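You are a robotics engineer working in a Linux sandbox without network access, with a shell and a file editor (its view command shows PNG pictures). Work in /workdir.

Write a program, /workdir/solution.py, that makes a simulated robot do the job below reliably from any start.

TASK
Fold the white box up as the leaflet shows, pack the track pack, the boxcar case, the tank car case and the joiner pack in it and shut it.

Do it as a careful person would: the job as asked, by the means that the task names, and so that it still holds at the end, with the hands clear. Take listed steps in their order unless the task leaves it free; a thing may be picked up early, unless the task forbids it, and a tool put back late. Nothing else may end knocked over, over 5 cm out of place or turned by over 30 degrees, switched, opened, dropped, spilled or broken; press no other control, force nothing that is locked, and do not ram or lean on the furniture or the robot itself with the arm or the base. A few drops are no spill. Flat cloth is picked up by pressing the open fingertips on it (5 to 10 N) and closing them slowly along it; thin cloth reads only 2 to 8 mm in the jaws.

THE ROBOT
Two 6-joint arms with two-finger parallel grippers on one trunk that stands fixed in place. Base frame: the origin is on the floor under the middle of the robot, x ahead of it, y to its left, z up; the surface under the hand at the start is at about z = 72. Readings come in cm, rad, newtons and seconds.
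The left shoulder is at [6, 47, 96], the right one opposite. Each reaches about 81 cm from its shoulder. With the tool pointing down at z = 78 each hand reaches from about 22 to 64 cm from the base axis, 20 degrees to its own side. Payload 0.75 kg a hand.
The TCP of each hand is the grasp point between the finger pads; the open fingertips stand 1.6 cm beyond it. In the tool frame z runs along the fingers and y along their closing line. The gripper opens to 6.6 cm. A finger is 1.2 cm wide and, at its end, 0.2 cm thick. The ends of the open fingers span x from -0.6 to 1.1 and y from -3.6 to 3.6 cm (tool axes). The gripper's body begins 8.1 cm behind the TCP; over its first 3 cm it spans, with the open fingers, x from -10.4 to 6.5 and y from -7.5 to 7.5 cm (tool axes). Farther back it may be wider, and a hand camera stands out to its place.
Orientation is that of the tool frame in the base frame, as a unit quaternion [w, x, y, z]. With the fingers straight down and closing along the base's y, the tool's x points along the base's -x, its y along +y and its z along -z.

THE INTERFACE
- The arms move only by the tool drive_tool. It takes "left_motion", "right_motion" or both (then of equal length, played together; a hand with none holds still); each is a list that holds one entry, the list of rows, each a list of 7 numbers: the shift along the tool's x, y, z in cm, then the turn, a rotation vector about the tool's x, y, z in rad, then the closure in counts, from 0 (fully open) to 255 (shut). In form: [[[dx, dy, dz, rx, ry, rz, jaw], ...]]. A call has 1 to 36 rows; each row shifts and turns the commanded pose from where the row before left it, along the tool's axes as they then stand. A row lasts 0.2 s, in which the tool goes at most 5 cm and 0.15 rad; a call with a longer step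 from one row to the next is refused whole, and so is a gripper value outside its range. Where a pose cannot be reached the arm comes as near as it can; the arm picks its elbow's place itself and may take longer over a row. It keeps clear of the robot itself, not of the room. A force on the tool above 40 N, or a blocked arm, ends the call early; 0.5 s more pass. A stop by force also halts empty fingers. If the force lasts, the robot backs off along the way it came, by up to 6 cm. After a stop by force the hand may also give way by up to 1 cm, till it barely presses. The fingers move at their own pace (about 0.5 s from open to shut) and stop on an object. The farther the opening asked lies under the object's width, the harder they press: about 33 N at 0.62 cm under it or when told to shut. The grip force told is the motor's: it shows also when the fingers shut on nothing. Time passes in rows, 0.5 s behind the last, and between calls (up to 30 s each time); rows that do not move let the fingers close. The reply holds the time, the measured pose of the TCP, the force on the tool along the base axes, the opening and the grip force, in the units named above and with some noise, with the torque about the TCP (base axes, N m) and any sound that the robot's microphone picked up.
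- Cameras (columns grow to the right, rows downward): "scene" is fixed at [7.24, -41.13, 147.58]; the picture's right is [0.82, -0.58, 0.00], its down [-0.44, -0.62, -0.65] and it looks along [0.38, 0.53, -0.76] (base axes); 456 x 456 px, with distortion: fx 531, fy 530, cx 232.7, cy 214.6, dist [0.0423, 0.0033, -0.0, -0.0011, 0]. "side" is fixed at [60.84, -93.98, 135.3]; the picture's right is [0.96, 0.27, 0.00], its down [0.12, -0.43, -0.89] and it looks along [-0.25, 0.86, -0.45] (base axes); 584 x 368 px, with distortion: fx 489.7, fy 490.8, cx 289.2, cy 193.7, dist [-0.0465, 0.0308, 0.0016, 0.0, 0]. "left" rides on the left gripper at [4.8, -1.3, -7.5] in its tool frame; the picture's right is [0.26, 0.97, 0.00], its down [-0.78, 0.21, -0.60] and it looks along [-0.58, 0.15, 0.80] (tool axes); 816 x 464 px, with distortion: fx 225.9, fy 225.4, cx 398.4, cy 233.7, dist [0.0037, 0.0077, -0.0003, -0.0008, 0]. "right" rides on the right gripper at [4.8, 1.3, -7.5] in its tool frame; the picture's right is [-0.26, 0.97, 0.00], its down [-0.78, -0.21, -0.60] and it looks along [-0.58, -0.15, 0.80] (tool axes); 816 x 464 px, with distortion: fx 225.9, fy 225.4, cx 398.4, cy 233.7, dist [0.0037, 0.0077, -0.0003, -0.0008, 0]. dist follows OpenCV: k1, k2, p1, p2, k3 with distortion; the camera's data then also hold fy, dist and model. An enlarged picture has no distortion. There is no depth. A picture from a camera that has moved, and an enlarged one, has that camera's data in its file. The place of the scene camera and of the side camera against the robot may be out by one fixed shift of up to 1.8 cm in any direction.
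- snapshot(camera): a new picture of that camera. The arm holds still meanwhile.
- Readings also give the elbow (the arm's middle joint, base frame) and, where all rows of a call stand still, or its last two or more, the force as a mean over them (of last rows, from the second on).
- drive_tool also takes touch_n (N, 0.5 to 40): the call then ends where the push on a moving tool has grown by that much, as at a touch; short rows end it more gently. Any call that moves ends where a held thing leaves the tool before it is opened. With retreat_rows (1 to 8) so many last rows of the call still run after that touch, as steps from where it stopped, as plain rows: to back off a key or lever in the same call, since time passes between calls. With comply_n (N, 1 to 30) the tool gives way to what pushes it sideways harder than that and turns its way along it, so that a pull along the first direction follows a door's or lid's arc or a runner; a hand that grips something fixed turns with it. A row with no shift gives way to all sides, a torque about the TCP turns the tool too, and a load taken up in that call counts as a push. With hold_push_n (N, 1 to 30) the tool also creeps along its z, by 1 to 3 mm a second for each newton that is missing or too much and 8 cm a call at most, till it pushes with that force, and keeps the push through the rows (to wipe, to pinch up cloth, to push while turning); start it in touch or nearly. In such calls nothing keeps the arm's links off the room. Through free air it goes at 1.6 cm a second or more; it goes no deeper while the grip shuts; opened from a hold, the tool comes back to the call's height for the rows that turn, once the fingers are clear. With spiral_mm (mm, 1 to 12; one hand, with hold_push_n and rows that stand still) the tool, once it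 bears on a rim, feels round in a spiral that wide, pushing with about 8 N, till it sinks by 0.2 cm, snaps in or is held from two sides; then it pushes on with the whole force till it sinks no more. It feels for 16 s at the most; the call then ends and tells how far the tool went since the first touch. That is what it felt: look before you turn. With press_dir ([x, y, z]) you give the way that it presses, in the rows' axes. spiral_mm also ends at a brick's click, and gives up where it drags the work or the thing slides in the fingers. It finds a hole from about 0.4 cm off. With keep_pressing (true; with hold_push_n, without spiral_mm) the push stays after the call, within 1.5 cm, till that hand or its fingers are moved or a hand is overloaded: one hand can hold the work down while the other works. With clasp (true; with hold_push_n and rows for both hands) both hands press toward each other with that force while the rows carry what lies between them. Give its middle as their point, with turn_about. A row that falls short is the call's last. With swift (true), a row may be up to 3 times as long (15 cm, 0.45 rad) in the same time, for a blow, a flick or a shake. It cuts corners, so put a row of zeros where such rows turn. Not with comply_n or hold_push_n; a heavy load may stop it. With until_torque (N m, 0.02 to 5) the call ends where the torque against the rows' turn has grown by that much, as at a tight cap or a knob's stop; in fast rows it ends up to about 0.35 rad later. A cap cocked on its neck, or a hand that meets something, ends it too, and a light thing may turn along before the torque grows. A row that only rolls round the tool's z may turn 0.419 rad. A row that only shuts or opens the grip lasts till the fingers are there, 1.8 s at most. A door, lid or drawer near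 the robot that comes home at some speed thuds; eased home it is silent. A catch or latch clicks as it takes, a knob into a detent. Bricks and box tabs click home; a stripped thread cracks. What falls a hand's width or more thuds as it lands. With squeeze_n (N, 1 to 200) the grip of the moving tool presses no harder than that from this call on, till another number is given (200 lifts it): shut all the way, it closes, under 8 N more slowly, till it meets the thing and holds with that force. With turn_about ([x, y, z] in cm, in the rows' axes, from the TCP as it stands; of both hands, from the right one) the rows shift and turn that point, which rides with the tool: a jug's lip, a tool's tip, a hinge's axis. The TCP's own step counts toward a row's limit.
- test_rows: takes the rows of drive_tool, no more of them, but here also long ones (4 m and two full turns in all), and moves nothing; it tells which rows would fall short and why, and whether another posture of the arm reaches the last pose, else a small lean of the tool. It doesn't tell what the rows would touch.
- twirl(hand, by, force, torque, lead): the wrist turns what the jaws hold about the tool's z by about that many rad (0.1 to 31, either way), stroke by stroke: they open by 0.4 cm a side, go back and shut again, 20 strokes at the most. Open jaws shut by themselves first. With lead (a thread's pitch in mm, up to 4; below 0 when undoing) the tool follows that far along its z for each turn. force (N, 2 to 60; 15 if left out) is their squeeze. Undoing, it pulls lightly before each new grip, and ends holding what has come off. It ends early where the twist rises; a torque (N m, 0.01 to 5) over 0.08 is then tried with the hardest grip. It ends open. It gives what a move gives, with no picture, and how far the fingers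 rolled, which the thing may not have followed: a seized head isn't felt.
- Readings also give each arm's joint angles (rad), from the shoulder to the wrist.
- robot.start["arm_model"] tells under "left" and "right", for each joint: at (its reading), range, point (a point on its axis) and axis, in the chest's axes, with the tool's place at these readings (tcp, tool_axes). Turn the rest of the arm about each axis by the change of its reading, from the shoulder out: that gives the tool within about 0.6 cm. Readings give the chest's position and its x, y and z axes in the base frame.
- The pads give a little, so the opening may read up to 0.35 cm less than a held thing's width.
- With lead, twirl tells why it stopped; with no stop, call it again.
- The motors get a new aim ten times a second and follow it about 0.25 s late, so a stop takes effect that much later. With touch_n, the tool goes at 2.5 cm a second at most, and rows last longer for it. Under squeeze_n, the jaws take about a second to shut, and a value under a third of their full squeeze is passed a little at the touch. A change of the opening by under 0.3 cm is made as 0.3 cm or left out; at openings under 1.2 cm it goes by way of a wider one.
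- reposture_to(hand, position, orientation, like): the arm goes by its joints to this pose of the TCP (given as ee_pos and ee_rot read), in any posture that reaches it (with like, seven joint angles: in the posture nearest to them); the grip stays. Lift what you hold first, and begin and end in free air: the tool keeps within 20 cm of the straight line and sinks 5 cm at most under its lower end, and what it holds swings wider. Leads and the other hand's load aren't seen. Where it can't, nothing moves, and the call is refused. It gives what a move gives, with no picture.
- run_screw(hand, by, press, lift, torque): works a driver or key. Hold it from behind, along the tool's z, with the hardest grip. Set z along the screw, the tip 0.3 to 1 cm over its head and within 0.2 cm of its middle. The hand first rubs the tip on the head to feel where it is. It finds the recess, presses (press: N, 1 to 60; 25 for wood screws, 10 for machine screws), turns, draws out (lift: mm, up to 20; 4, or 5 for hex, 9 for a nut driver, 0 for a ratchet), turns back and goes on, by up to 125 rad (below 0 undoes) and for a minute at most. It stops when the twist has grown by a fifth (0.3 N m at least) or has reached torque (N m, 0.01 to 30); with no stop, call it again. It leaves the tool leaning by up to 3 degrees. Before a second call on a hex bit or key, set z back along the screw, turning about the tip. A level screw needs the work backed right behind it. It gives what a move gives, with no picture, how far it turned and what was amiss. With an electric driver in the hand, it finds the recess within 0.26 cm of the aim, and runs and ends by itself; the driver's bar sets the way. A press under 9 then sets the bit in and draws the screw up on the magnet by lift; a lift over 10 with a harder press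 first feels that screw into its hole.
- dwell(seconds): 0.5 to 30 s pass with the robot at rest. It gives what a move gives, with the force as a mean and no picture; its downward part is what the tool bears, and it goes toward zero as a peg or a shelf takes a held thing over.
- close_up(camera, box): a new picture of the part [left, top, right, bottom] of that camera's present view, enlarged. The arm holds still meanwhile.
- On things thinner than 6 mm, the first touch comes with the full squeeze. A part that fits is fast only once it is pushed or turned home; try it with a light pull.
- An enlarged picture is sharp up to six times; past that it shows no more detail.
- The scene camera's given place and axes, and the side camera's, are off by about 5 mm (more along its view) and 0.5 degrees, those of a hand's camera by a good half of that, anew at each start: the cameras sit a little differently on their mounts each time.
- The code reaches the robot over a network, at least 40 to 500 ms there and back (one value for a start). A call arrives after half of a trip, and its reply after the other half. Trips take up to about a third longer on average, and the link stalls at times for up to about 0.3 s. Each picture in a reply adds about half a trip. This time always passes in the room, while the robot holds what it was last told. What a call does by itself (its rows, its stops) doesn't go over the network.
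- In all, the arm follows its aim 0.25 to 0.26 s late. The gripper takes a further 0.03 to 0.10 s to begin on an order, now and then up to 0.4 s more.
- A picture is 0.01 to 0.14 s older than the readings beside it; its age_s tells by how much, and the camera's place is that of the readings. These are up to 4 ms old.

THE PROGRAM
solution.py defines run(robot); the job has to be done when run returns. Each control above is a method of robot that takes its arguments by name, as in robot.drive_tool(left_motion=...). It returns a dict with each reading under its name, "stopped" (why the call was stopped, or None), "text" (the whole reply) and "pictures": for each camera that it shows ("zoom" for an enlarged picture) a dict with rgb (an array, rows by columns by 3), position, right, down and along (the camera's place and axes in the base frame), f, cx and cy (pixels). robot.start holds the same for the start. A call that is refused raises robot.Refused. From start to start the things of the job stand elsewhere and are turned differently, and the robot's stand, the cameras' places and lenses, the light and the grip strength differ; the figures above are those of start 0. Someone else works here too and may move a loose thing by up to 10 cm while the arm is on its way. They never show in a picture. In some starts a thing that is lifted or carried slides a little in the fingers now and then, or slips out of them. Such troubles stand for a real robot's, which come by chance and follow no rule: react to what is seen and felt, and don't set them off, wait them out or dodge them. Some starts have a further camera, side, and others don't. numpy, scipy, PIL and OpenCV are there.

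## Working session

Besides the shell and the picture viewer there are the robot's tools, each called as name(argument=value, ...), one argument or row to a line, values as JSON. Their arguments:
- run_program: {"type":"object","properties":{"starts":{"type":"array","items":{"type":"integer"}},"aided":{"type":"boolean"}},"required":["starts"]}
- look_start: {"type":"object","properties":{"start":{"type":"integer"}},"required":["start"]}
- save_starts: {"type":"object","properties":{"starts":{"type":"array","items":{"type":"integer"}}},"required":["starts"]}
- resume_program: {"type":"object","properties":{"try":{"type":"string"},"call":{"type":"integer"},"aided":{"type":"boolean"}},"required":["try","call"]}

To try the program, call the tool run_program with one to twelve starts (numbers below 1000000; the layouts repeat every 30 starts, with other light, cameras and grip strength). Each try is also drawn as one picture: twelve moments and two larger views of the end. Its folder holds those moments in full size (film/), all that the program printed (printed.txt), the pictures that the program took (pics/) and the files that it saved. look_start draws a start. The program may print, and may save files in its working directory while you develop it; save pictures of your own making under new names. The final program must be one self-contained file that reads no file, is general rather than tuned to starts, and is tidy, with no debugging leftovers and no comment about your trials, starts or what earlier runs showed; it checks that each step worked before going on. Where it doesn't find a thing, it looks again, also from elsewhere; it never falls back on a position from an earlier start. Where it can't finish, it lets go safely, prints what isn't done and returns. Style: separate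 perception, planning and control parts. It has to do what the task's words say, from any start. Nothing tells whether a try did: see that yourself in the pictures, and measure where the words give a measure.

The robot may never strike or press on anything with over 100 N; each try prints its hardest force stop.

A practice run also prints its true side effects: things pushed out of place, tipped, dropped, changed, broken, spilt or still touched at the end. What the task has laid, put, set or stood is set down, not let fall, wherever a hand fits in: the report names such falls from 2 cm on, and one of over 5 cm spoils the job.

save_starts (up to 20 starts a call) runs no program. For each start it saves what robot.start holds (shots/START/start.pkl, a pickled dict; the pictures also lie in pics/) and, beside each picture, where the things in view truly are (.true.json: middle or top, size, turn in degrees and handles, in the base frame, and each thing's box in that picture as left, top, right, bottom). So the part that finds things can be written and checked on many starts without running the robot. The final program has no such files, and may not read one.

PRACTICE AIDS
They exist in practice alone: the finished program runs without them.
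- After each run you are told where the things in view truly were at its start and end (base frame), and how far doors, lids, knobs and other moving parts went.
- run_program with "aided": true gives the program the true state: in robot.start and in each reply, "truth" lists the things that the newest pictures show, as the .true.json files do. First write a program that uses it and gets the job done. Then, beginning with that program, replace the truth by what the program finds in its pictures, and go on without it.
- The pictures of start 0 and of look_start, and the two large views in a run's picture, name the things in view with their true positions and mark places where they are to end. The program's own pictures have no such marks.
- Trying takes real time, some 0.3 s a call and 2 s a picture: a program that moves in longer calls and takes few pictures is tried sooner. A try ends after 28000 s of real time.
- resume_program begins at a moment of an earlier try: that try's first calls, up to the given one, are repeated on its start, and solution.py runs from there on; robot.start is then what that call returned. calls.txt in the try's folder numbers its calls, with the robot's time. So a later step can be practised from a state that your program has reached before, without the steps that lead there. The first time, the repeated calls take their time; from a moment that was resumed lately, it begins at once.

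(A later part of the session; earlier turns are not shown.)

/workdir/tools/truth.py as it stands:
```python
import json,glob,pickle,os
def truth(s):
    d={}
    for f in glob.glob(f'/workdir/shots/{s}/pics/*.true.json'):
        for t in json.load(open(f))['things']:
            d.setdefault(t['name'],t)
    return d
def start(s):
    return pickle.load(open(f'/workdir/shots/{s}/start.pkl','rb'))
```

```bash
cd /workdir; ls dev tools runs | tail -120
```

```text
dev:
a1.py
a10.py
a11.py
a12.py
a2.py
a3.py
a4.py
a5.py
a6.py
a7.py
a8.py
a9.py
box0.py
e1.py
e10.py
e11.py
e12.py
e13.py
e14.py
e15.py
e16.py
e17.py
e18.py
e19.py
e2.py
e20.py
e21.py
e22.py
e23.py
e24.py
e25.py
e26.py
e3.py
e4.py
e5.py
e6.py
e7.py
e8.py
e9.py
err15.pkl
err6.pkl
fit0.py
k3.py
kin0.py
lib0.py
lib1.py
lib2.py
m3.py
mk.sh
model15.py
p3.py

runs:
003_start0
004_start15
005_start0
006_start0
007_start25
008_start13
008_start16
009_start15
010_start10
011_start15
012_start15
013_start15
014_start15
015_start10
015_start15
015_start45
016_start15
017_start15
018_start15
019_start15
020_start15
021_start15
022_start15
023_start15
024_start15
025_start15
026_start15
027_start15
028_start15
029_start15
030_start15
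031_start15
032_start15
033_start15
034_start15
035_start15
036_start15
037_start15
038_start15
039_start15
039_start45
039_start75
040_start15
041_start15

tools:
ang.py
last.sh
mock.py
mont.py
rd.py
top.py
truth.py
```

```bash
cd /workdir; cat dev/k3.py; cat dev/m3.py
```

```text
import numpy as np, cv2, pickle, time
from scipy import ndimage
from scipy.optimize import least_squares
from scipy.spatial.transform import Rotation
np.set_printoptions(precision=2,suppress=True,linewidth=200)
X,Y,Z=np.eye(3)
TABLE=72.0
TIP=1.6
OPEN=6.59
def turn(axis,deg): return rotation(np.radians(deg)*np.asarray(axis,float))
def rotation(v): return cv2.Rodrigues(np.asarray(v,float))[0]
def rotvec(R): return Rotation.from_matrix(R).as_rotvec()
def unit(v): return np.asarray(v,float)/np.linalg.norm(v)
def wrap(a): return (a+np.pi)%(2*np.pi)-np.pi
class Kinematics:
    """Waist, shoulder, elbow and a spherical wrist; poses are those of the point between the fingertips."""
    JOINTS=[0,1,3,4,5,6]
    def __init__(s,model,chest):
        at,pts=np.array(model['at'])[s.JOINTS],np.array(model['point'])[s.JOINTS]+chest
        s.range=np.array(model['range'])[s.JOINTS]
        s.shoulder=pts[1]; s.sign=np.sign(model['axis'][0][2])
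        upper=pts[2]-pts[1]
        s.upper,s.fore=np.linalg.norm(upper),np.linalg.norm(pts[4]-pts[2])
        s.hand=np.linalg.norm(np.array(model['tcp'])+chest-pts[4])+TIP
        s.crook=np.arccos(upper[2]/s.upper)-at[1]
    def chain(s,q):
        A=rotation(Z*s.sign*q[0]); B=A@rotation(Y*(q[1]+q[2])); C=B@rotation(Z*s.sign*q[3]); R=C@rotation(Y*q[4])@rotation(Z*s.sign*q[5])
        elbow=s.shoulder+s.upper*(A@rotation(Y*(q[1]+s.crook)))[:,2]; wrist=elbow+s.fore*B[:,2]
        pts=np.array([s.shoulder,s.shoulder,elbow,wrist,wrist,wrist])
        axes=np.array([s.sign*Z,A[:,1],A[:,1],s.sign*B[:,2],C[:,1],s.sign*R[:,2]])
        return wrist+s.hand*R[:,2],R,pts,axes
    def forward(s,q): return s.chain(q)[:2]
    def inverse(s,p,R):
        d=p-s.hand*R[:,2]-s.shoulder; r=np.linalg.norm(d)
        if not 5<r<s.upper+s.fore: return None
        az,down=np.arctan2(d[1],d[0]),np.arccos(d[2]/r)
        up=down-np.arccos((r*r+s.upper**2-s.fore**2)/(2*r*s.upper)); fo=down+np.arccos((r*r+s.fore**2-s.upper**2)/(2*r*s.fore))
        W=(rotation(Z*az)@rotation(Y*fo)).T@R
        return np.array([s.sign*az,up-s.crook,fo-up+s.crook,s.sign*np.arctan2(W[1,2],W[0,2]),np.arccos(np.clip(W[2,2],-1,1)),s.sign*np.arctan2(W[2,1],-W[2,0])])
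    def margin(s,q): return -1.0 if q is None else min((q-s.range[:,0]).min(),(s.range[:,1]-q).min(),q[2]-s.crook-0.15,q[4]-0.1)
import re
# ---- box model
def mirror(poly): return [(-u,v) for u,v in poly]
def both(half): return half+mirror(half)[::-1]
WING=[(8.8,14.1),(9.8,14.4),(10.7,15.0),(12.0,16.5),(13.45,19.0),(13.45,27.85),(8.95,29.6),(8.8,29.6)]
FEAR=[(9.37,-8.22),(14.2,-8.22),(14.2,-12.3),(13.2,-14.3),(9.37,-14.3)]
BEAR=[(9.37,8.22),(14.2,8.22),(14.2,12.0),(13.2,13.9),(9.37,13.9)]
SIDE=[(9.1,-8.22),(14.35,-8.22),(14.35,8.22),(9.1,8.22)]
PANELS={
 'floor':(None,(0,0),(1,0),both([(9.1,-8.45),(9.1,8.45)])),
 'right side':('floor',(9.1,0),(1,0),SIDE),
 'left side':('floor',(-9.1,0),(-1,0),mirror(SIDE)),
 'right front ear':('right side',(11.8,-8.22),(0,-1),FEAR),
 'left front ear':('left side',(-11.8,-8.22),(0,-1),mirror(FEAR)),
 'right back ear':('right side',(11.8,8.22),(0,1),BEAR),
 'left back ear':('left side',(-11.8,8.22),(0,1),mirror(BEAR)),
 'front wall':('floor',(0,-8.45),(0,-1),both([(9.22,-8.45),(9.22,-13.65)])),
 'wall top':('front wall',(0,-13.65),(0,-1),both([(8.93,-13.65),(8.93,-14.13)])),
 'inner wall':('wall top',(0,-14.13),(0,-1),both([(8.9,-14.13),(8.6,-19.28),(6.8,-19.28),(6.6,-19.47),(3.5,-19.47),(3.3,-19.28)])),
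 'back wall':('floor',(0,8.45),(0,1),both([(9.22,8.45),(9.22,13.69)])),
 'lid':('back wall',(0,13.69),(0,1),both([(8.8,13.69),(8.8,30.0)])),
 'right lid wing':('lid',(8.8,23),(1,0),WING),
 'left lid wing':('lid',(-8.8,23),(-1,0),mirror(WING)),
 'lid flap':('lid',(0,30.0),(0,1),both([(8.55,30.0),(7.3,34.6)])),
}
MID=0.08
class Box:
    def __init__(s,x,y,yaw,angles=None):
        s.x,s.y,s.yaw=x,y,yaw; s.angles={**dict.fromkeys(PANELS,0.0),**(angles or {})}
    @property
    def R(s): return turn(Z,s.yaw)
    def at(s,u,v,z=0.0): return np.array([s.x,s.y,TABLE])+s.R@[u,v,z]
    def but(s,**k): return Box(s.x,s.y,s.yaw,{**s.angles,**{n.replace('_',' '):a for n,a in k.items()}})
    def frame(s,name):
        parent,pivot,out,_=PANELS[name]
        if parent is None: return s.R,s.at(0,0,MID)
        R,t=s.frame(parent); c=np.array([*pivot,0.0]); H=turn(np.cross([*out,0],Z),s.angles[name])
        return R@H,t+R@(c-H@c)
    def on(s,name,u,v,n=0.0):
        R,t=s.frame(name); return t+R@[u,v,n]
# ---- control
FRIC=np.array([3,12,10,3,3,6])*1e-3
STIFF=np.array([80,270,240,30,80,20.])
CAL={15:{'left':[0.28,0.6,-0.62,-1.04,0.68,0.5],'right':[0.53,-0.45,1.01,0.6,-3.21,-1.81]},
     10:{'left':[1.75,0.59,-0.37,-4.76,-0.21,2.12],'right':[-0.6,-0.83,1.08,2.43,-0.77,0.94]}}
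class Trouble(Exception): pass
def tool(closing,along=-Z):
    z=unit(along); y=unit(closing-z*(closing@z)); return np.stack([np.cross(y,z),y,z],1)
class Arm:
    def __init__(s,rig,name,offsets):
        s.rig,s.name=rig,name; s.kin=Kinematics(rig.reply['arm_model'][name],np.array([0,0,96.])); s.offsets=np.radians(offsets)
        s.w=OPEN; s.sync()
    def read(s):
        r=s.rig.reply; R=Rotation.from_quat(np.roll(r[s.name+'_ee_rot'],-1)).as_matrix()
        return np.array(r[s.name+'_ee_pos'])+TIP*R[:,2],R
    def joints(s):
        q=s.kin.inverse(*s.read()); told=np.array(s.rig.reply[s.name+'_joint angles'])[Kinematics.JOINTS]
        return (told if q is None or np.abs(q-told).max()>0.02 else q)+s.offsets
    def pose(s): return s.kin.forward(s.joints())
    @property
    def width(s): return s.rig.reply[s.name+'_grip_width']
    def sync(s):
        s.q=s.joints(); s.p,s.R=s.pose(); s.F=np.zeros(3); s.lead=np.zeros(6); s.bias=np.zeros(6); s.cmd=s.read()
    def solve(s,p,R):
        q=s.kin.inverse(p,R)
        if q is None or s.kin.margin(q-s.offsets)<0: raise Trouble('%s hand cannot reach %s %s'%(s.name,p,q))
        return q
    def aim(s,q,F):
        p,R,pts,axes=s.kin.chain(q); up,fore,z=unit(pts[2]-pts[1]),unit(pts[3]-pts[2]),R[:,2]
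        masses=np.array([0*z,18*up+6*fore+3*z,11*fore+z,7*z,6*z,0*z])
        sag=(np.cross(masses,-Z)*axes).sum(1)*1e-3; load=np.cross(axes,p-pts)@F/100/STIFF
        return s.kin.forward(q-s.offsets-sag+s.lead+s.bias+load)
    def row(s,q,F,w):
        s.lead=np.clip(s.lead+3*(q-s.q),-FRIC,FRIC); s.q=q
        return (*s.aim(q,F),w)
    def encode(s,aims):
        rows=[]
        for p,R,w in aims:
            p0,R0=s.cmd; s.cmd=p,R
            rows.append([*map(float,R0.T@(p-TIP*R[:,2]-p0+TIP*R0[:,2])),*map(float,rotvec(R0.T@R)),float(np.clip(255*(1-w/OPEN),0,255))])
        return [rows]
    def need(s,g,step,ang):
        if 'q' in g:
            dq=np.abs(g['q']-s.q); return max(dq[:3].sum()*60/step,dq.sum()/ang,0)
        return max(np.linalg.norm(g.get('p',s.p)-s.p)/step,np.linalg.norm(rotvec(s.R.T@g.get('R',s.R)))/ang,np.linalg.norm(g.get("F",s.F)-s.F)/10)
    def rows(s,g,n):
        q0,p0,R0,w0,F0=s.q,s.p,s.R,s.w,s.F
        p,R=s.kin.forward(g['q']) if 'q' in g else (np.array(g.get('p',p0),float),g.get('R',R0))
        w,F,d=g.get('w',w0),np.array(g.get('F',F0),float),rotvec(R0.T@R)
        ts=np.arange(1,n+1)/n
        qs=[q0+(g['q']-q0)*t if 'q' in g else s.solve(p0+(p-p0)*t,R0@rotation(d*t)) for t in ts]
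        if np.abs(np.diff([q0]+qs,axis=0)).max()>1: raise Trouble('wrist wraps')
        s.p,s.R,s.w,s.F=p,R,w,F
        return [s.row(q,F0+(F-F0)*t,w0+(w-w0)*t) for q,t in zip(qs,ts)]
    def go(s,*segs,**k): return s.rig.play([{s.name:g} for g in segs],**k)
    def to(s,p=None,R=None,w=None,F=None,**k): return s.go({n:v for n,v in dict(p=p,R=R,w=w,F=F).items() if v is not None},**k)
    def by(s,d,**k): return s.to(s.p+d,**k)
    def room(s,poses):
        qs=[s.kin.inverse(g['p'],g['R']) for g in poses]
        if any(q is None for q in qs) or (len(qs)>1 and np.abs(np.diff(qs,axis=0)).max()>2): return -1.0
        return min(s.kin.margin(q-s.offsets) for q in qs)
    def error(s): return s.pose()[0]-s.p
    def settle(s,n=2,tol=0.08):
        for i in range(n):
            if np.linalg.norm(s.error())<tol: break
            s.bias+=0.8*(s.q-s.joints()); s.go({},{})
    def travel(s,p,R,w=None,high=12):
        """up, across by the joints, down"""
        z=TABLE+high; segs=[]; s.bias*=0
        if s.p[2]<z-0.5: segs.append(dict(p=np.r_[s.p[:2],z],F=np.zeros(3)))
        segs.append(dict(q=s.solve(np.r_[p[:2],max(z,p[2])],R),w=s.w if w is None else w))
        segs+=[dict(p=p,R=R),{},{},{}]
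        return s.go(*segs,step=4,ang=0.13)
    def show(s,tag,box=None):
        p,R=s.pose(); d=p-s.p
        if box: p,d=box.R.T@(p-box.at(0,0)),box.R.T@d
        r=s.rig.reply; print(tag,s.name[0],p,'off',d,np.round(np.degrees(rotvec(R@s.R.T)),1),'F',r[s.name+'_force'],'w',s.width,r[s.name+'_finger_force'],'#%d'%len(s.rig.log))
class Rig:
    def __init__(s,robot,cal):
        s.robot=robot; s.reply=robot.start; s.log=[]; s.truth={}; s.note(robot.start)
        s.left,s.right=Arm(s,'left',cal['left']),Arm(s,'right',cal['right']); s.arms={'left':s.left,'right':s.right}
    def note(s,r):
        s.seen={t['name'].replace('white box ',''):t for t in r.get('truth') or []}; s.truth.update(s.seen)
    def call(s,name,**k):
        r=getattr(s.robot,name)(**k)
        if 't' in r: s.reply=r
        s.note(r)
        s.log.append(dict(name=name,args=k,reply={a:b for a,b in r.items() if a!='pictures'},pics={c:{a:b for a,b in p.items() if a!='rgb'} for c,p in r.get('pictures',{}).items()}))
        return r
    def save(s): pickle.dump(s.log,open('log.pkl','wb'))
    def snap(s,c): return s.call('snapshot',camera=c)['pictures'][c]
    def wait(s,t): s.call('dwell',seconds=t)
    def play(s,segs,step=3,ang=0.1,**k):
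        hands=[h for h in s.arms if any(h in g for g in segs)]; rows={h:[] for h in hands}
        for g in segs:
            n=max(1,*(int(np.ceil(s.arms[h].need(g.get(h,{}),step,ang)-1e-6)) for h in hands))
            for h in hands: rows[h]+=s.arms[h].rows(g.get(h,{}),n)
        i=0; s.lost=False
        while i<len(rows[hands[0]]):
            r=s.call('drive_tool',**{h+'_motion':s.arms[h].encode(rows[h][i:i+36]) for h in hands},**k)
            for l in r['text'].split('\n'):
                if 'sound' in l or 'heard' in l or 'short' in l: print('  TEXT',l[:200])
            if not r['stopped']: i+=36; continue
            print('STOP',r['stopped'][:120],'#%d'%len(s.log))
            if 'left the tool' in r['stopped']:
                s.lost=True; i=min(i+int(re.search(r'row (\d+)',r['stopped'])[1]),len(rows[hands[0]])-1)
                for a in s.arms.values(): a.cmd=a.read()
                continue
            for a in s.arms.values(): a.sync()
            return False
        return True
    def resume(s):
        for a in s.arms.values(): s.reset(a,a.p+2*Z,a.R); a.w=a.width
    def reset(s,arm,p,R):
        arm.F=np.zeros(3); arm.lead*=0; arm.bias*=0; arm.q=arm.solve(p,R); arm.p,arm.R=np.array(p,float),R; arm.cmd=c=arm.aim(arm.q,arm.F)
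        s.call('reposture_to',hand=arm.name,position=[float(x) for x in c[0]-TIP*c[1][:,2]],orientation=[float(x) for x in np.roll(Rotation.from_matrix(c[1]).as_quat(),1)])
    def look(s,tag=None,cam='scene',zoom=None):
        if zoom is None: s.snap(cam)
        else:
            c=s.robot.start['pictures'].get(cam) or s.snap(cam); u,v=project(c,zoom[0]); H,W=c['rgb'].shape[:2]; hv=zoom[1]; hu=hv*W/H
            u=np.clip(u,hu,W-hu); v=np.clip(v,hv,H-hv); s.call('close_up',camera=cam,box=[int(x) for x in(u-hu,v-hv,u+hu,v+hv)])
        t=s.truth['white box']; b=Box(*t['centre'][:2],t['yaw'],{k:v['now'] for k,v in s.truth.items() if 'now' in v})
        if tag: print('  LOOK',tag,t['centre'],t['yaw'],t.get('tilt'),{''.join(w[0] for w in k.split()):v['now'] for k,v in s.seen.items() if abs(v.get('now',0))>1.5},'#%d'%len(s.log))
        return b
def project(c,P):
    d=np.asarray(P,float)-c['position']; z=d@c['along']; x=d@c['right']/z; y=d@c['down']/z
    if 'dist' in c:
        k1,k2,p1,p2,k3=c['dist']; r2=x*x+y*y; g=1+r2*(k1+r2*(k2+r2*k3))
        x,y=x*g+2*p1*x*y+p2*(r2+2*x*x),y*g+p1*(r2+2*y*y)+2*p2*x*y
    return np.stack([c['cx']+c['f']*x,c['cy']+c.get('fy',c['f'])*y],-1)
DOWN=np.diag([-1.,1,-1])
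```

```bash
cd /workdir; cat dev/p3.py; cat dev/e25.py; cat dev/e26.py; cat dev/mk.sh
```

```text
def cosd(a): return np.cos(np.radians(a))
def sind(a): return np.sin(np.radians(a))
def slide(rig,box,x,y,arm=None,at=(0,0),closing=X):
    a=arm or rig.left; goal=Box(x,y,box.yaw)
    a.travel(box.at(*at,1.5),tool(box.R@closing),OPEN); a.settle()
    a.to(box.at(*at,0.1),F=-9*Z,step=0.7); a.to(goal.at(*at,0.1),step=1.2,ang=0.05); a.settle(1,0.3)
    a.by(2*Z,F=0*Z)
class Crease:
    """A crease lying on the table: n points out over its flap, and turns about e raise the flap."""
    def __init__(s,box,name,length,along=0,flip=1):
        _,pivot,out,_=PANELS[name]; s.name,s.L,s.flip=name,length,flip
        s.n=box.R@[*out,0]; s.e=np.cross(s.n,Z); s.C=box.at(*pivot)+along*s.e
    def ray(s,angle): return turn(s.e,angle)@s.n
    def R(s,roll): return turn(s.e,roll)@tool(s.flip*s.n)
    def pin(s,out,roll,w,z=0.0):
        """the inner fingertip stands `out` beyond the crease"""
        return dict(p=s.C+out*s.n+z*Z+s.ray(roll)*w/2,R=s.R(roll))
    def pinch(s,r,angle,roll=None,off=0.0):
        return dict(p=s.C+MID*Z+r*s.ray(angle)+off*s.ray(angle-90 if roll is None else roll),R=s.R(angle-90 if roll is None else roll))
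def angle_of(rig,name):
    t=rig.look().angles; return round(t[name]+(t['wall top'] if name=='inner wall' else 0),1)
def steps(a,b,d): return np.linspace(a,b,max(1,int(np.ceil(abs(b-a)/d)))+1)[1:]
PRESS=26
def springback(top): return max(0.0,0.58*(top-12))
def catch(rig,a,c):
    p=c.C+c.n*(c.L+0.25-OPEN/2)
    a.travel(p+1.0*Z,c.R(-3.5),OPEN,high=7); a.settle()
    a.to(p,F=-PRESS*Z,step=0.5); segs=[]
    for i,roll in enumerate(np.linspace(-3.5,0.5,7)[1:]): segs+=[dict(w=OPEN-0.33*(i+1),R=c.R(roll)),{},{}]
    a.go(*segs,squeeze_n=6); w=a.width
    print('catch',c.name,w,rig.reply[a.name+'_finger_force'])
    return w
def first(rig,a,c,top=20):
    w=catch(rig,a,c); out=c.L+0.25-OPEN/2-w/2; a.w=min(a.w,w-0.8)
    t0=0.5; ws=[]
    for t in(4,8,12,16,top):
        a.go(*[c.pin(out,x,w) for x in steps(t0,t,2)],squeeze_n=min(9.5,5+t/4)); t0=t; ws.append((a.width,rig.reply[a.name+'_finger_force']))
        if a.width<w-0.5: break
    top=t0; w2=ws; t=angle_of(rig,c.name)
    a.go(*[c.pin(out,t,w) for t in steps(top,min(top,7),5)],dict(c.pin(out,6,w+0.5),w=w+0.5),dict(c.pin(out,1,OPEN),w=OPEN),dict(c.pin(out,1,OPEN,0.5),F=0*Z))
    c.C=c.C+c.n*(out+w-c.L)
    rest=angle_of(rig,c.name); print('  first w',w,w2,'top',t,'rest',rest)
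    return springback(top+3)
def rock(rig,a,c,rest,tilt=46,final=None,hold=0):
    L=c.L; D=min(OPEN-0.45-L*cosd(rest),L-0.45); r0=min(2.0,rest-5)
    a.go(dict(c.pin(-D,r0,OPEN,0.6),w=OPEN),{},{}); a.settle(2,0.12); a.go(dict(c.pin(-D,r0,OPEN),F=-PRESS*Z),step=0.5)
    h=L*sind(rest-r0)-D*sind(r0)
    lead=lambda t: np.degrees(np.arcsin(min(1,(h+D*sind(t))/L,sind(rest+(90-rest)*t/tilt))))
    span=lambda t: D*cosd(t)+L*cosd(lead(t))
    bite=lambda t: np.interp(lead(t),[45,65],[0.9,0.1])
    a.go(dict(c.pin(-D,r0,span(r0)),w=span(r0)),dict(w=span(r0)-bite(r0)),{},{},squeeze_n=9); w1=a.width
    a.go(*[dict(c.pin(-D,t,span(t)),w=span(t)-bite(t)) for t in steps(r0,tilt,3.5)]); w2=a.width; top=tilt+lead(tilt); t1=angle_of(rig,c.name)
    if final:
        gap=lambda x: D*cosd(tilt)-D*sind(tilt)*np.tan(np.radians(x-90-tilt))
        ws=steps(span(tilt),max(0.3,gap(final)),0.35); top=final
        a.go(*[dict(c.pin(-D,tilt,w),w=w) for w in ws],{},{},squeeze_n=200); a.show('  folded'); t1=(t1,angle_of(rig,c.name))
        if hold: rig.wait(hold)
        a.go(*[dict(c.pin(-D,tilt,w),w=w) for w in ws[::-2]])
    new=springback(top); back=[t for t in steps(tilt,r0,5) if t+lead(t)>new+12] or [tilt]
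    a.go(*[dict(c.pin(-D,t,span(t)),w=span(t)-bite(t)) for t in back],dict(c.pin(-D,back[-1],span(back[-1])+0.7),w=span(back[-1])+0.7),dict(c.pin(-D,1,OPEN),w=OPEN),dict(c.pin(-D,1,OPEN,0.6),F=0*Z))
    print('  rock D %.2f'%D,'w %.2f/%.2f %.2f/%.2f'%(w1,span(r0),w2,span(tilt)),'top %.0f'%top,t1,'rest %.1f'%new,angle_of(rig,c.name),'crease err %.2f'%(c.n@(c.C-Crease(rig.look(),c.name,c.L).C)),'#%d'%len(rig.log))
    return new
def raise_flap(rig,a,name,L,along,goal,final,hold=0,flip=1):
    for i in range(10):
        box=rig.look(); rest=box.angles[name]+(box.angles['wall top'] if name=='inner wall' else 0); c=Crease(box,name,L,along,flip)
        if rest>goal: break
        if rest<4.5: first(rig,a,c)
        else: rock(rig,a,c,rest,final=final if rest>45 else None,hold=hold)
    a.by(7*Z)
def carry(rig,a,x,y,yaw,name='right side',v=4):
    box=rig.look(); u=9.1*(1 if 'right' in name else -1); goal=Box(x,y,yaw)
    a.travel(box.at(u,v,7),tool(box.R[:,0]),3.0,high=8); a.settle(); a.to(box.at(u,v,3.2),step=1); a.go(dict(w=0),{},squeeze_n=200)
    a.to(goal.at(u,v,3.3),tool(goal.R[:,0]),step=1.5,ang=0.06); a.go({},{}); a.settle(); a.go(dict(w=2.5),{}); a.by(5*Z)
def leaning(arm,p,tilt,closing=None):
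    """tool tilted toward its own shoulder"""
    out=unit(np.r_[(p-arm.kin.shoulder)[:2],0]); along=out*sind(tilt)-Z*cosd(tilt)
    return tool(out if closing is None else closing,along)
def pin_down(rig,a,p,tilt=35,N=15):
    R=max((leaning(a,p,tilt)@turn(Z,f) for f in(0,180)),key=lambda R:a.room([dict(p=p,R=R)]))
    a.travel(p+1.5*Z,R,0.0,high=9); a.settle(); a.to(p,F=-N*Z,step=0.7)
def unpin(a): a.go(dict(F=0*Z),dict(p=a.p+6*Z))
def ear_pose(box,su,sv,angle,flip,r=4.3,z=3.3):
    d=box.R@[-su*sind(angle),sv*cosd(angle),0]
    return dict(p=box.at(9.1*su,8.22*sv,z)+r*d,R=tool(flip*np.cross(Z,d)))
def fold_ear(rig,a,su,sv,top=158,hold=0):
    name=('right' if su>0 else 'left')+(' back' if sv>0 else ' front')+' ear'; box=rig.look(); rest=box.angles[name]
    flip=max((1,-1),key=lambda f:a.room([ear_pose(box,su,sv,t,f) for t in [rest,*steps(rest,top,10)]]))
    pose=lambda t,**k: ear_pose(box,su,sv,t,flip,**k)
    a.travel(**pose(rest,z=6.5),w=3.0,high=8); a.settle(); a.go(pose(rest),step=1); a.go(dict(w=0),{},squeeze_n=200); w=a.width
    a.go(*[pose(t) for t in steps(rest,top,7.5)],{},{},ang=0.14); a.show('  ear',box); t1=rig.look().angles[name]
    if hold: rig.wait(hold)
    a.go(*[pose(t) for t in steps(top,92,7.5)],dict(w=2.5),{},pose(92,z=7.5),ang=0.14)
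    print(name,'flip',flip,'w',w,'top',t1,'rest',rig.look('after').angles[name])
def run(robot):
    rig=Rig(robot,CAL[15]); a=rig.left
    try:
        raise_flap(rig,a,'right side',5.25,-3,84,152,10); rig.look('right up')
        carry(rig,a,41,20,0); rig.look('carried')
        raise_flap(rig,a,'left side',5.25,0,84,152,25,flip=-1)
        rig.look('end')
    except Trouble as e: print(e)
    finally: rig.save()
def run(robot):
    rig=Rig(robot,CAL[15]); a,b=rig.left,rig.right
    try:
        rig.resume(); carry(rig,a,40,25.5,0); box=rig.look('start')
        for su in(1,-1):
            box=rig.look(); pin_down(rig,b,box.at(-6*su,-17.5,0.2)); b.show('pin',box)
            for sv in(-1,1): fold_ear(rig,a,su,sv)
            unpin(b)
        rig.look('end')
    except Trouble as e: print(e)
    finally: rig.save()
#!/bin/bash
cd /workdir/dev; cat k3.py m3.py p3.py "$@" > ../solution.py; cd ..; python3 -c "import runpy; runpy.run_path('solution.py')"
```

```bash
cd /workdir; head -3 runs/041_start15/calls.txt; tail -5 runs/041_start15/calls.txt; ls runs/041_start15 runs/041_start15/film; ls start0 start0/pics; cat tools/last.sh tools/mock.py tools/ang.py
```

```text
1 0.1 s snapshot
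2 6.5 s drive_tool
3 7.5 s drive_tool
207 346.0 s snapshot
208 349.6 s drive_tool
209 349.7 s snapshot
210 351.1 s drive_tool
211 351.2 s snapshot
runs/041_start15:
calls.txt
film
film.png
log.pkl
pics
printed.txt
solution.py

runs/041_start15/film:
00_0s.png
01_24s.png
02_65s.png
03_97s.png
04_126s.png
05_164s.png
06_230s.png
07_248s.png
08_280s.png
09_301s.png
10_329s.png
11_351s.png
start0:
pics

start0/pics:
000_left.json
000_left.png
000_right.json
000_right.png
000_scene.json
000_scene.png
000_side.json
000_side.png
#!/bin/bash
# last.sh cols width skip pattern  -> montage of pictures of the newest run
cd /workdir; d=${RUN:-$(ls -dt runs/* | head -1)}
python3 tools/mont.py pics/t.png $1 $2 $(ls $d/pics/*${4}.png | grep -v /000_ | sed -n "${3:-1,\$}p")
"""dry run of solution.py: perfect arms, constant truth"""
import sys,runpy,copy,numpy as np,os
sys.path.insert(0,'/workdir/tools')
from truth import start,truth
from scipy.spatial.transform import Rotation as Ro
ns={}; exec(open('/workdir/dev/k3.py').read(),ns)
class Refused(Exception): pass
class Mock:
    Refused=Refused
    def __init__(s,n,over=None):
        s.start=start(n); s.T=list(truth(n).values())
        for t in s.T:
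            t.update((over or {}).get(t['name'].replace('white box ',''),{}))
        s.start['truth']=s.T; s.r={k:v for k,v in s.start.items() if k not in('pictures','arm_model')}; s.r['text']=''
        s.K={h:ns['Kinematics'](s.start['arm_model'][h],np.array([0,0,96.])) for h in('left','right')}
    def put(s,h,p,R):
        q=s.K[h].inverse(p+1.6*R[:,2],R)
        if q is None: print('MOCK: out of reach',h,p); return
        s.r[h+'_ee_pos']=list(p); s.r[h+'_ee_rot']=list(np.roll(Ro.from_matrix(R).as_quat(),1)); s.r[h+'_joint angles']=[q[0],q[1],0,*q[2:]]
    def drive_tool(s,**k):
        for h in('left','right'):
            for row in k.get(h+'_motion',[[]])[0]:
                if np.linalg.norm(row[:3])>5 or (np.linalg.norm(row[3:6])>0.15): raise Refused('step %s'%row)
                p=np.array(s.r[h+'_ee_pos']); R=Ro.from_quat(np.roll(s.r[h+'_ee_rot'],-1)).as_matrix()
                s.put(h,p+R@row[:3],R@Ro.from_rotvec(row[3:6]).as_matrix()); s.r[h+'_grip_width']=round(6.59*(1-row[6]/255),2)
        s.r['t']+=0.5+0.2*max(len(k.get(h+'_motion',[[]])[0]) for h in('left','right'))
        return dict(s.r)
    def reposture_to(s,hand,position,orientation,**k):
        s.put(hand,np.array(position),Ro.from_quat(np.roll(orientation,-1)).as_matrix()); return dict(s.r)
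    def dwell(s,seconds): s.r['t']+=seconds; return dict(s.r)
    def snapshot(s,camera): return dict(pictures={camera:s.start['pictures'][camera]},truth=s.T,text='',stopped=None)
    def close_up(s,camera,box): return dict(pictures={'zoom':s.start['pictures'][camera]},truth=s.T,text='',stopped=None)
if __name__=='__main__':
    os.makedirs('/tmp/mock',exist_ok=True); os.chdir('/tmp/mock')
    m=Mock(int(sys.argv[1]),eval(sys.argv[2]) if len(sys.argv)>2 else None); runpy.run_path('/workdir/solution.py')['run'](m); print('mock time',m.r['t'])
import sys,pickle
L=pickle.load(open(f'/workdir/runs/{sys.argv[1]}/log.pkl','rb')); lo=int(sys.argv[2]) if len(sys.argv)>2 else 0; hi=int(sys.argv[3]) if len(sys.argv)>3 else 10**6; last=None
for i,l in enumerate(L,1):
    T=l['reply'].get('truth')
    if T and lo<=i<=hi:
        d={''.join(w[0] for w in t['name'].split()[2:]):t['now'] for t in T if abs(t.get('now',0))>1.5}
        if d!=last: print(i,l['name'],d)
        last=d
```

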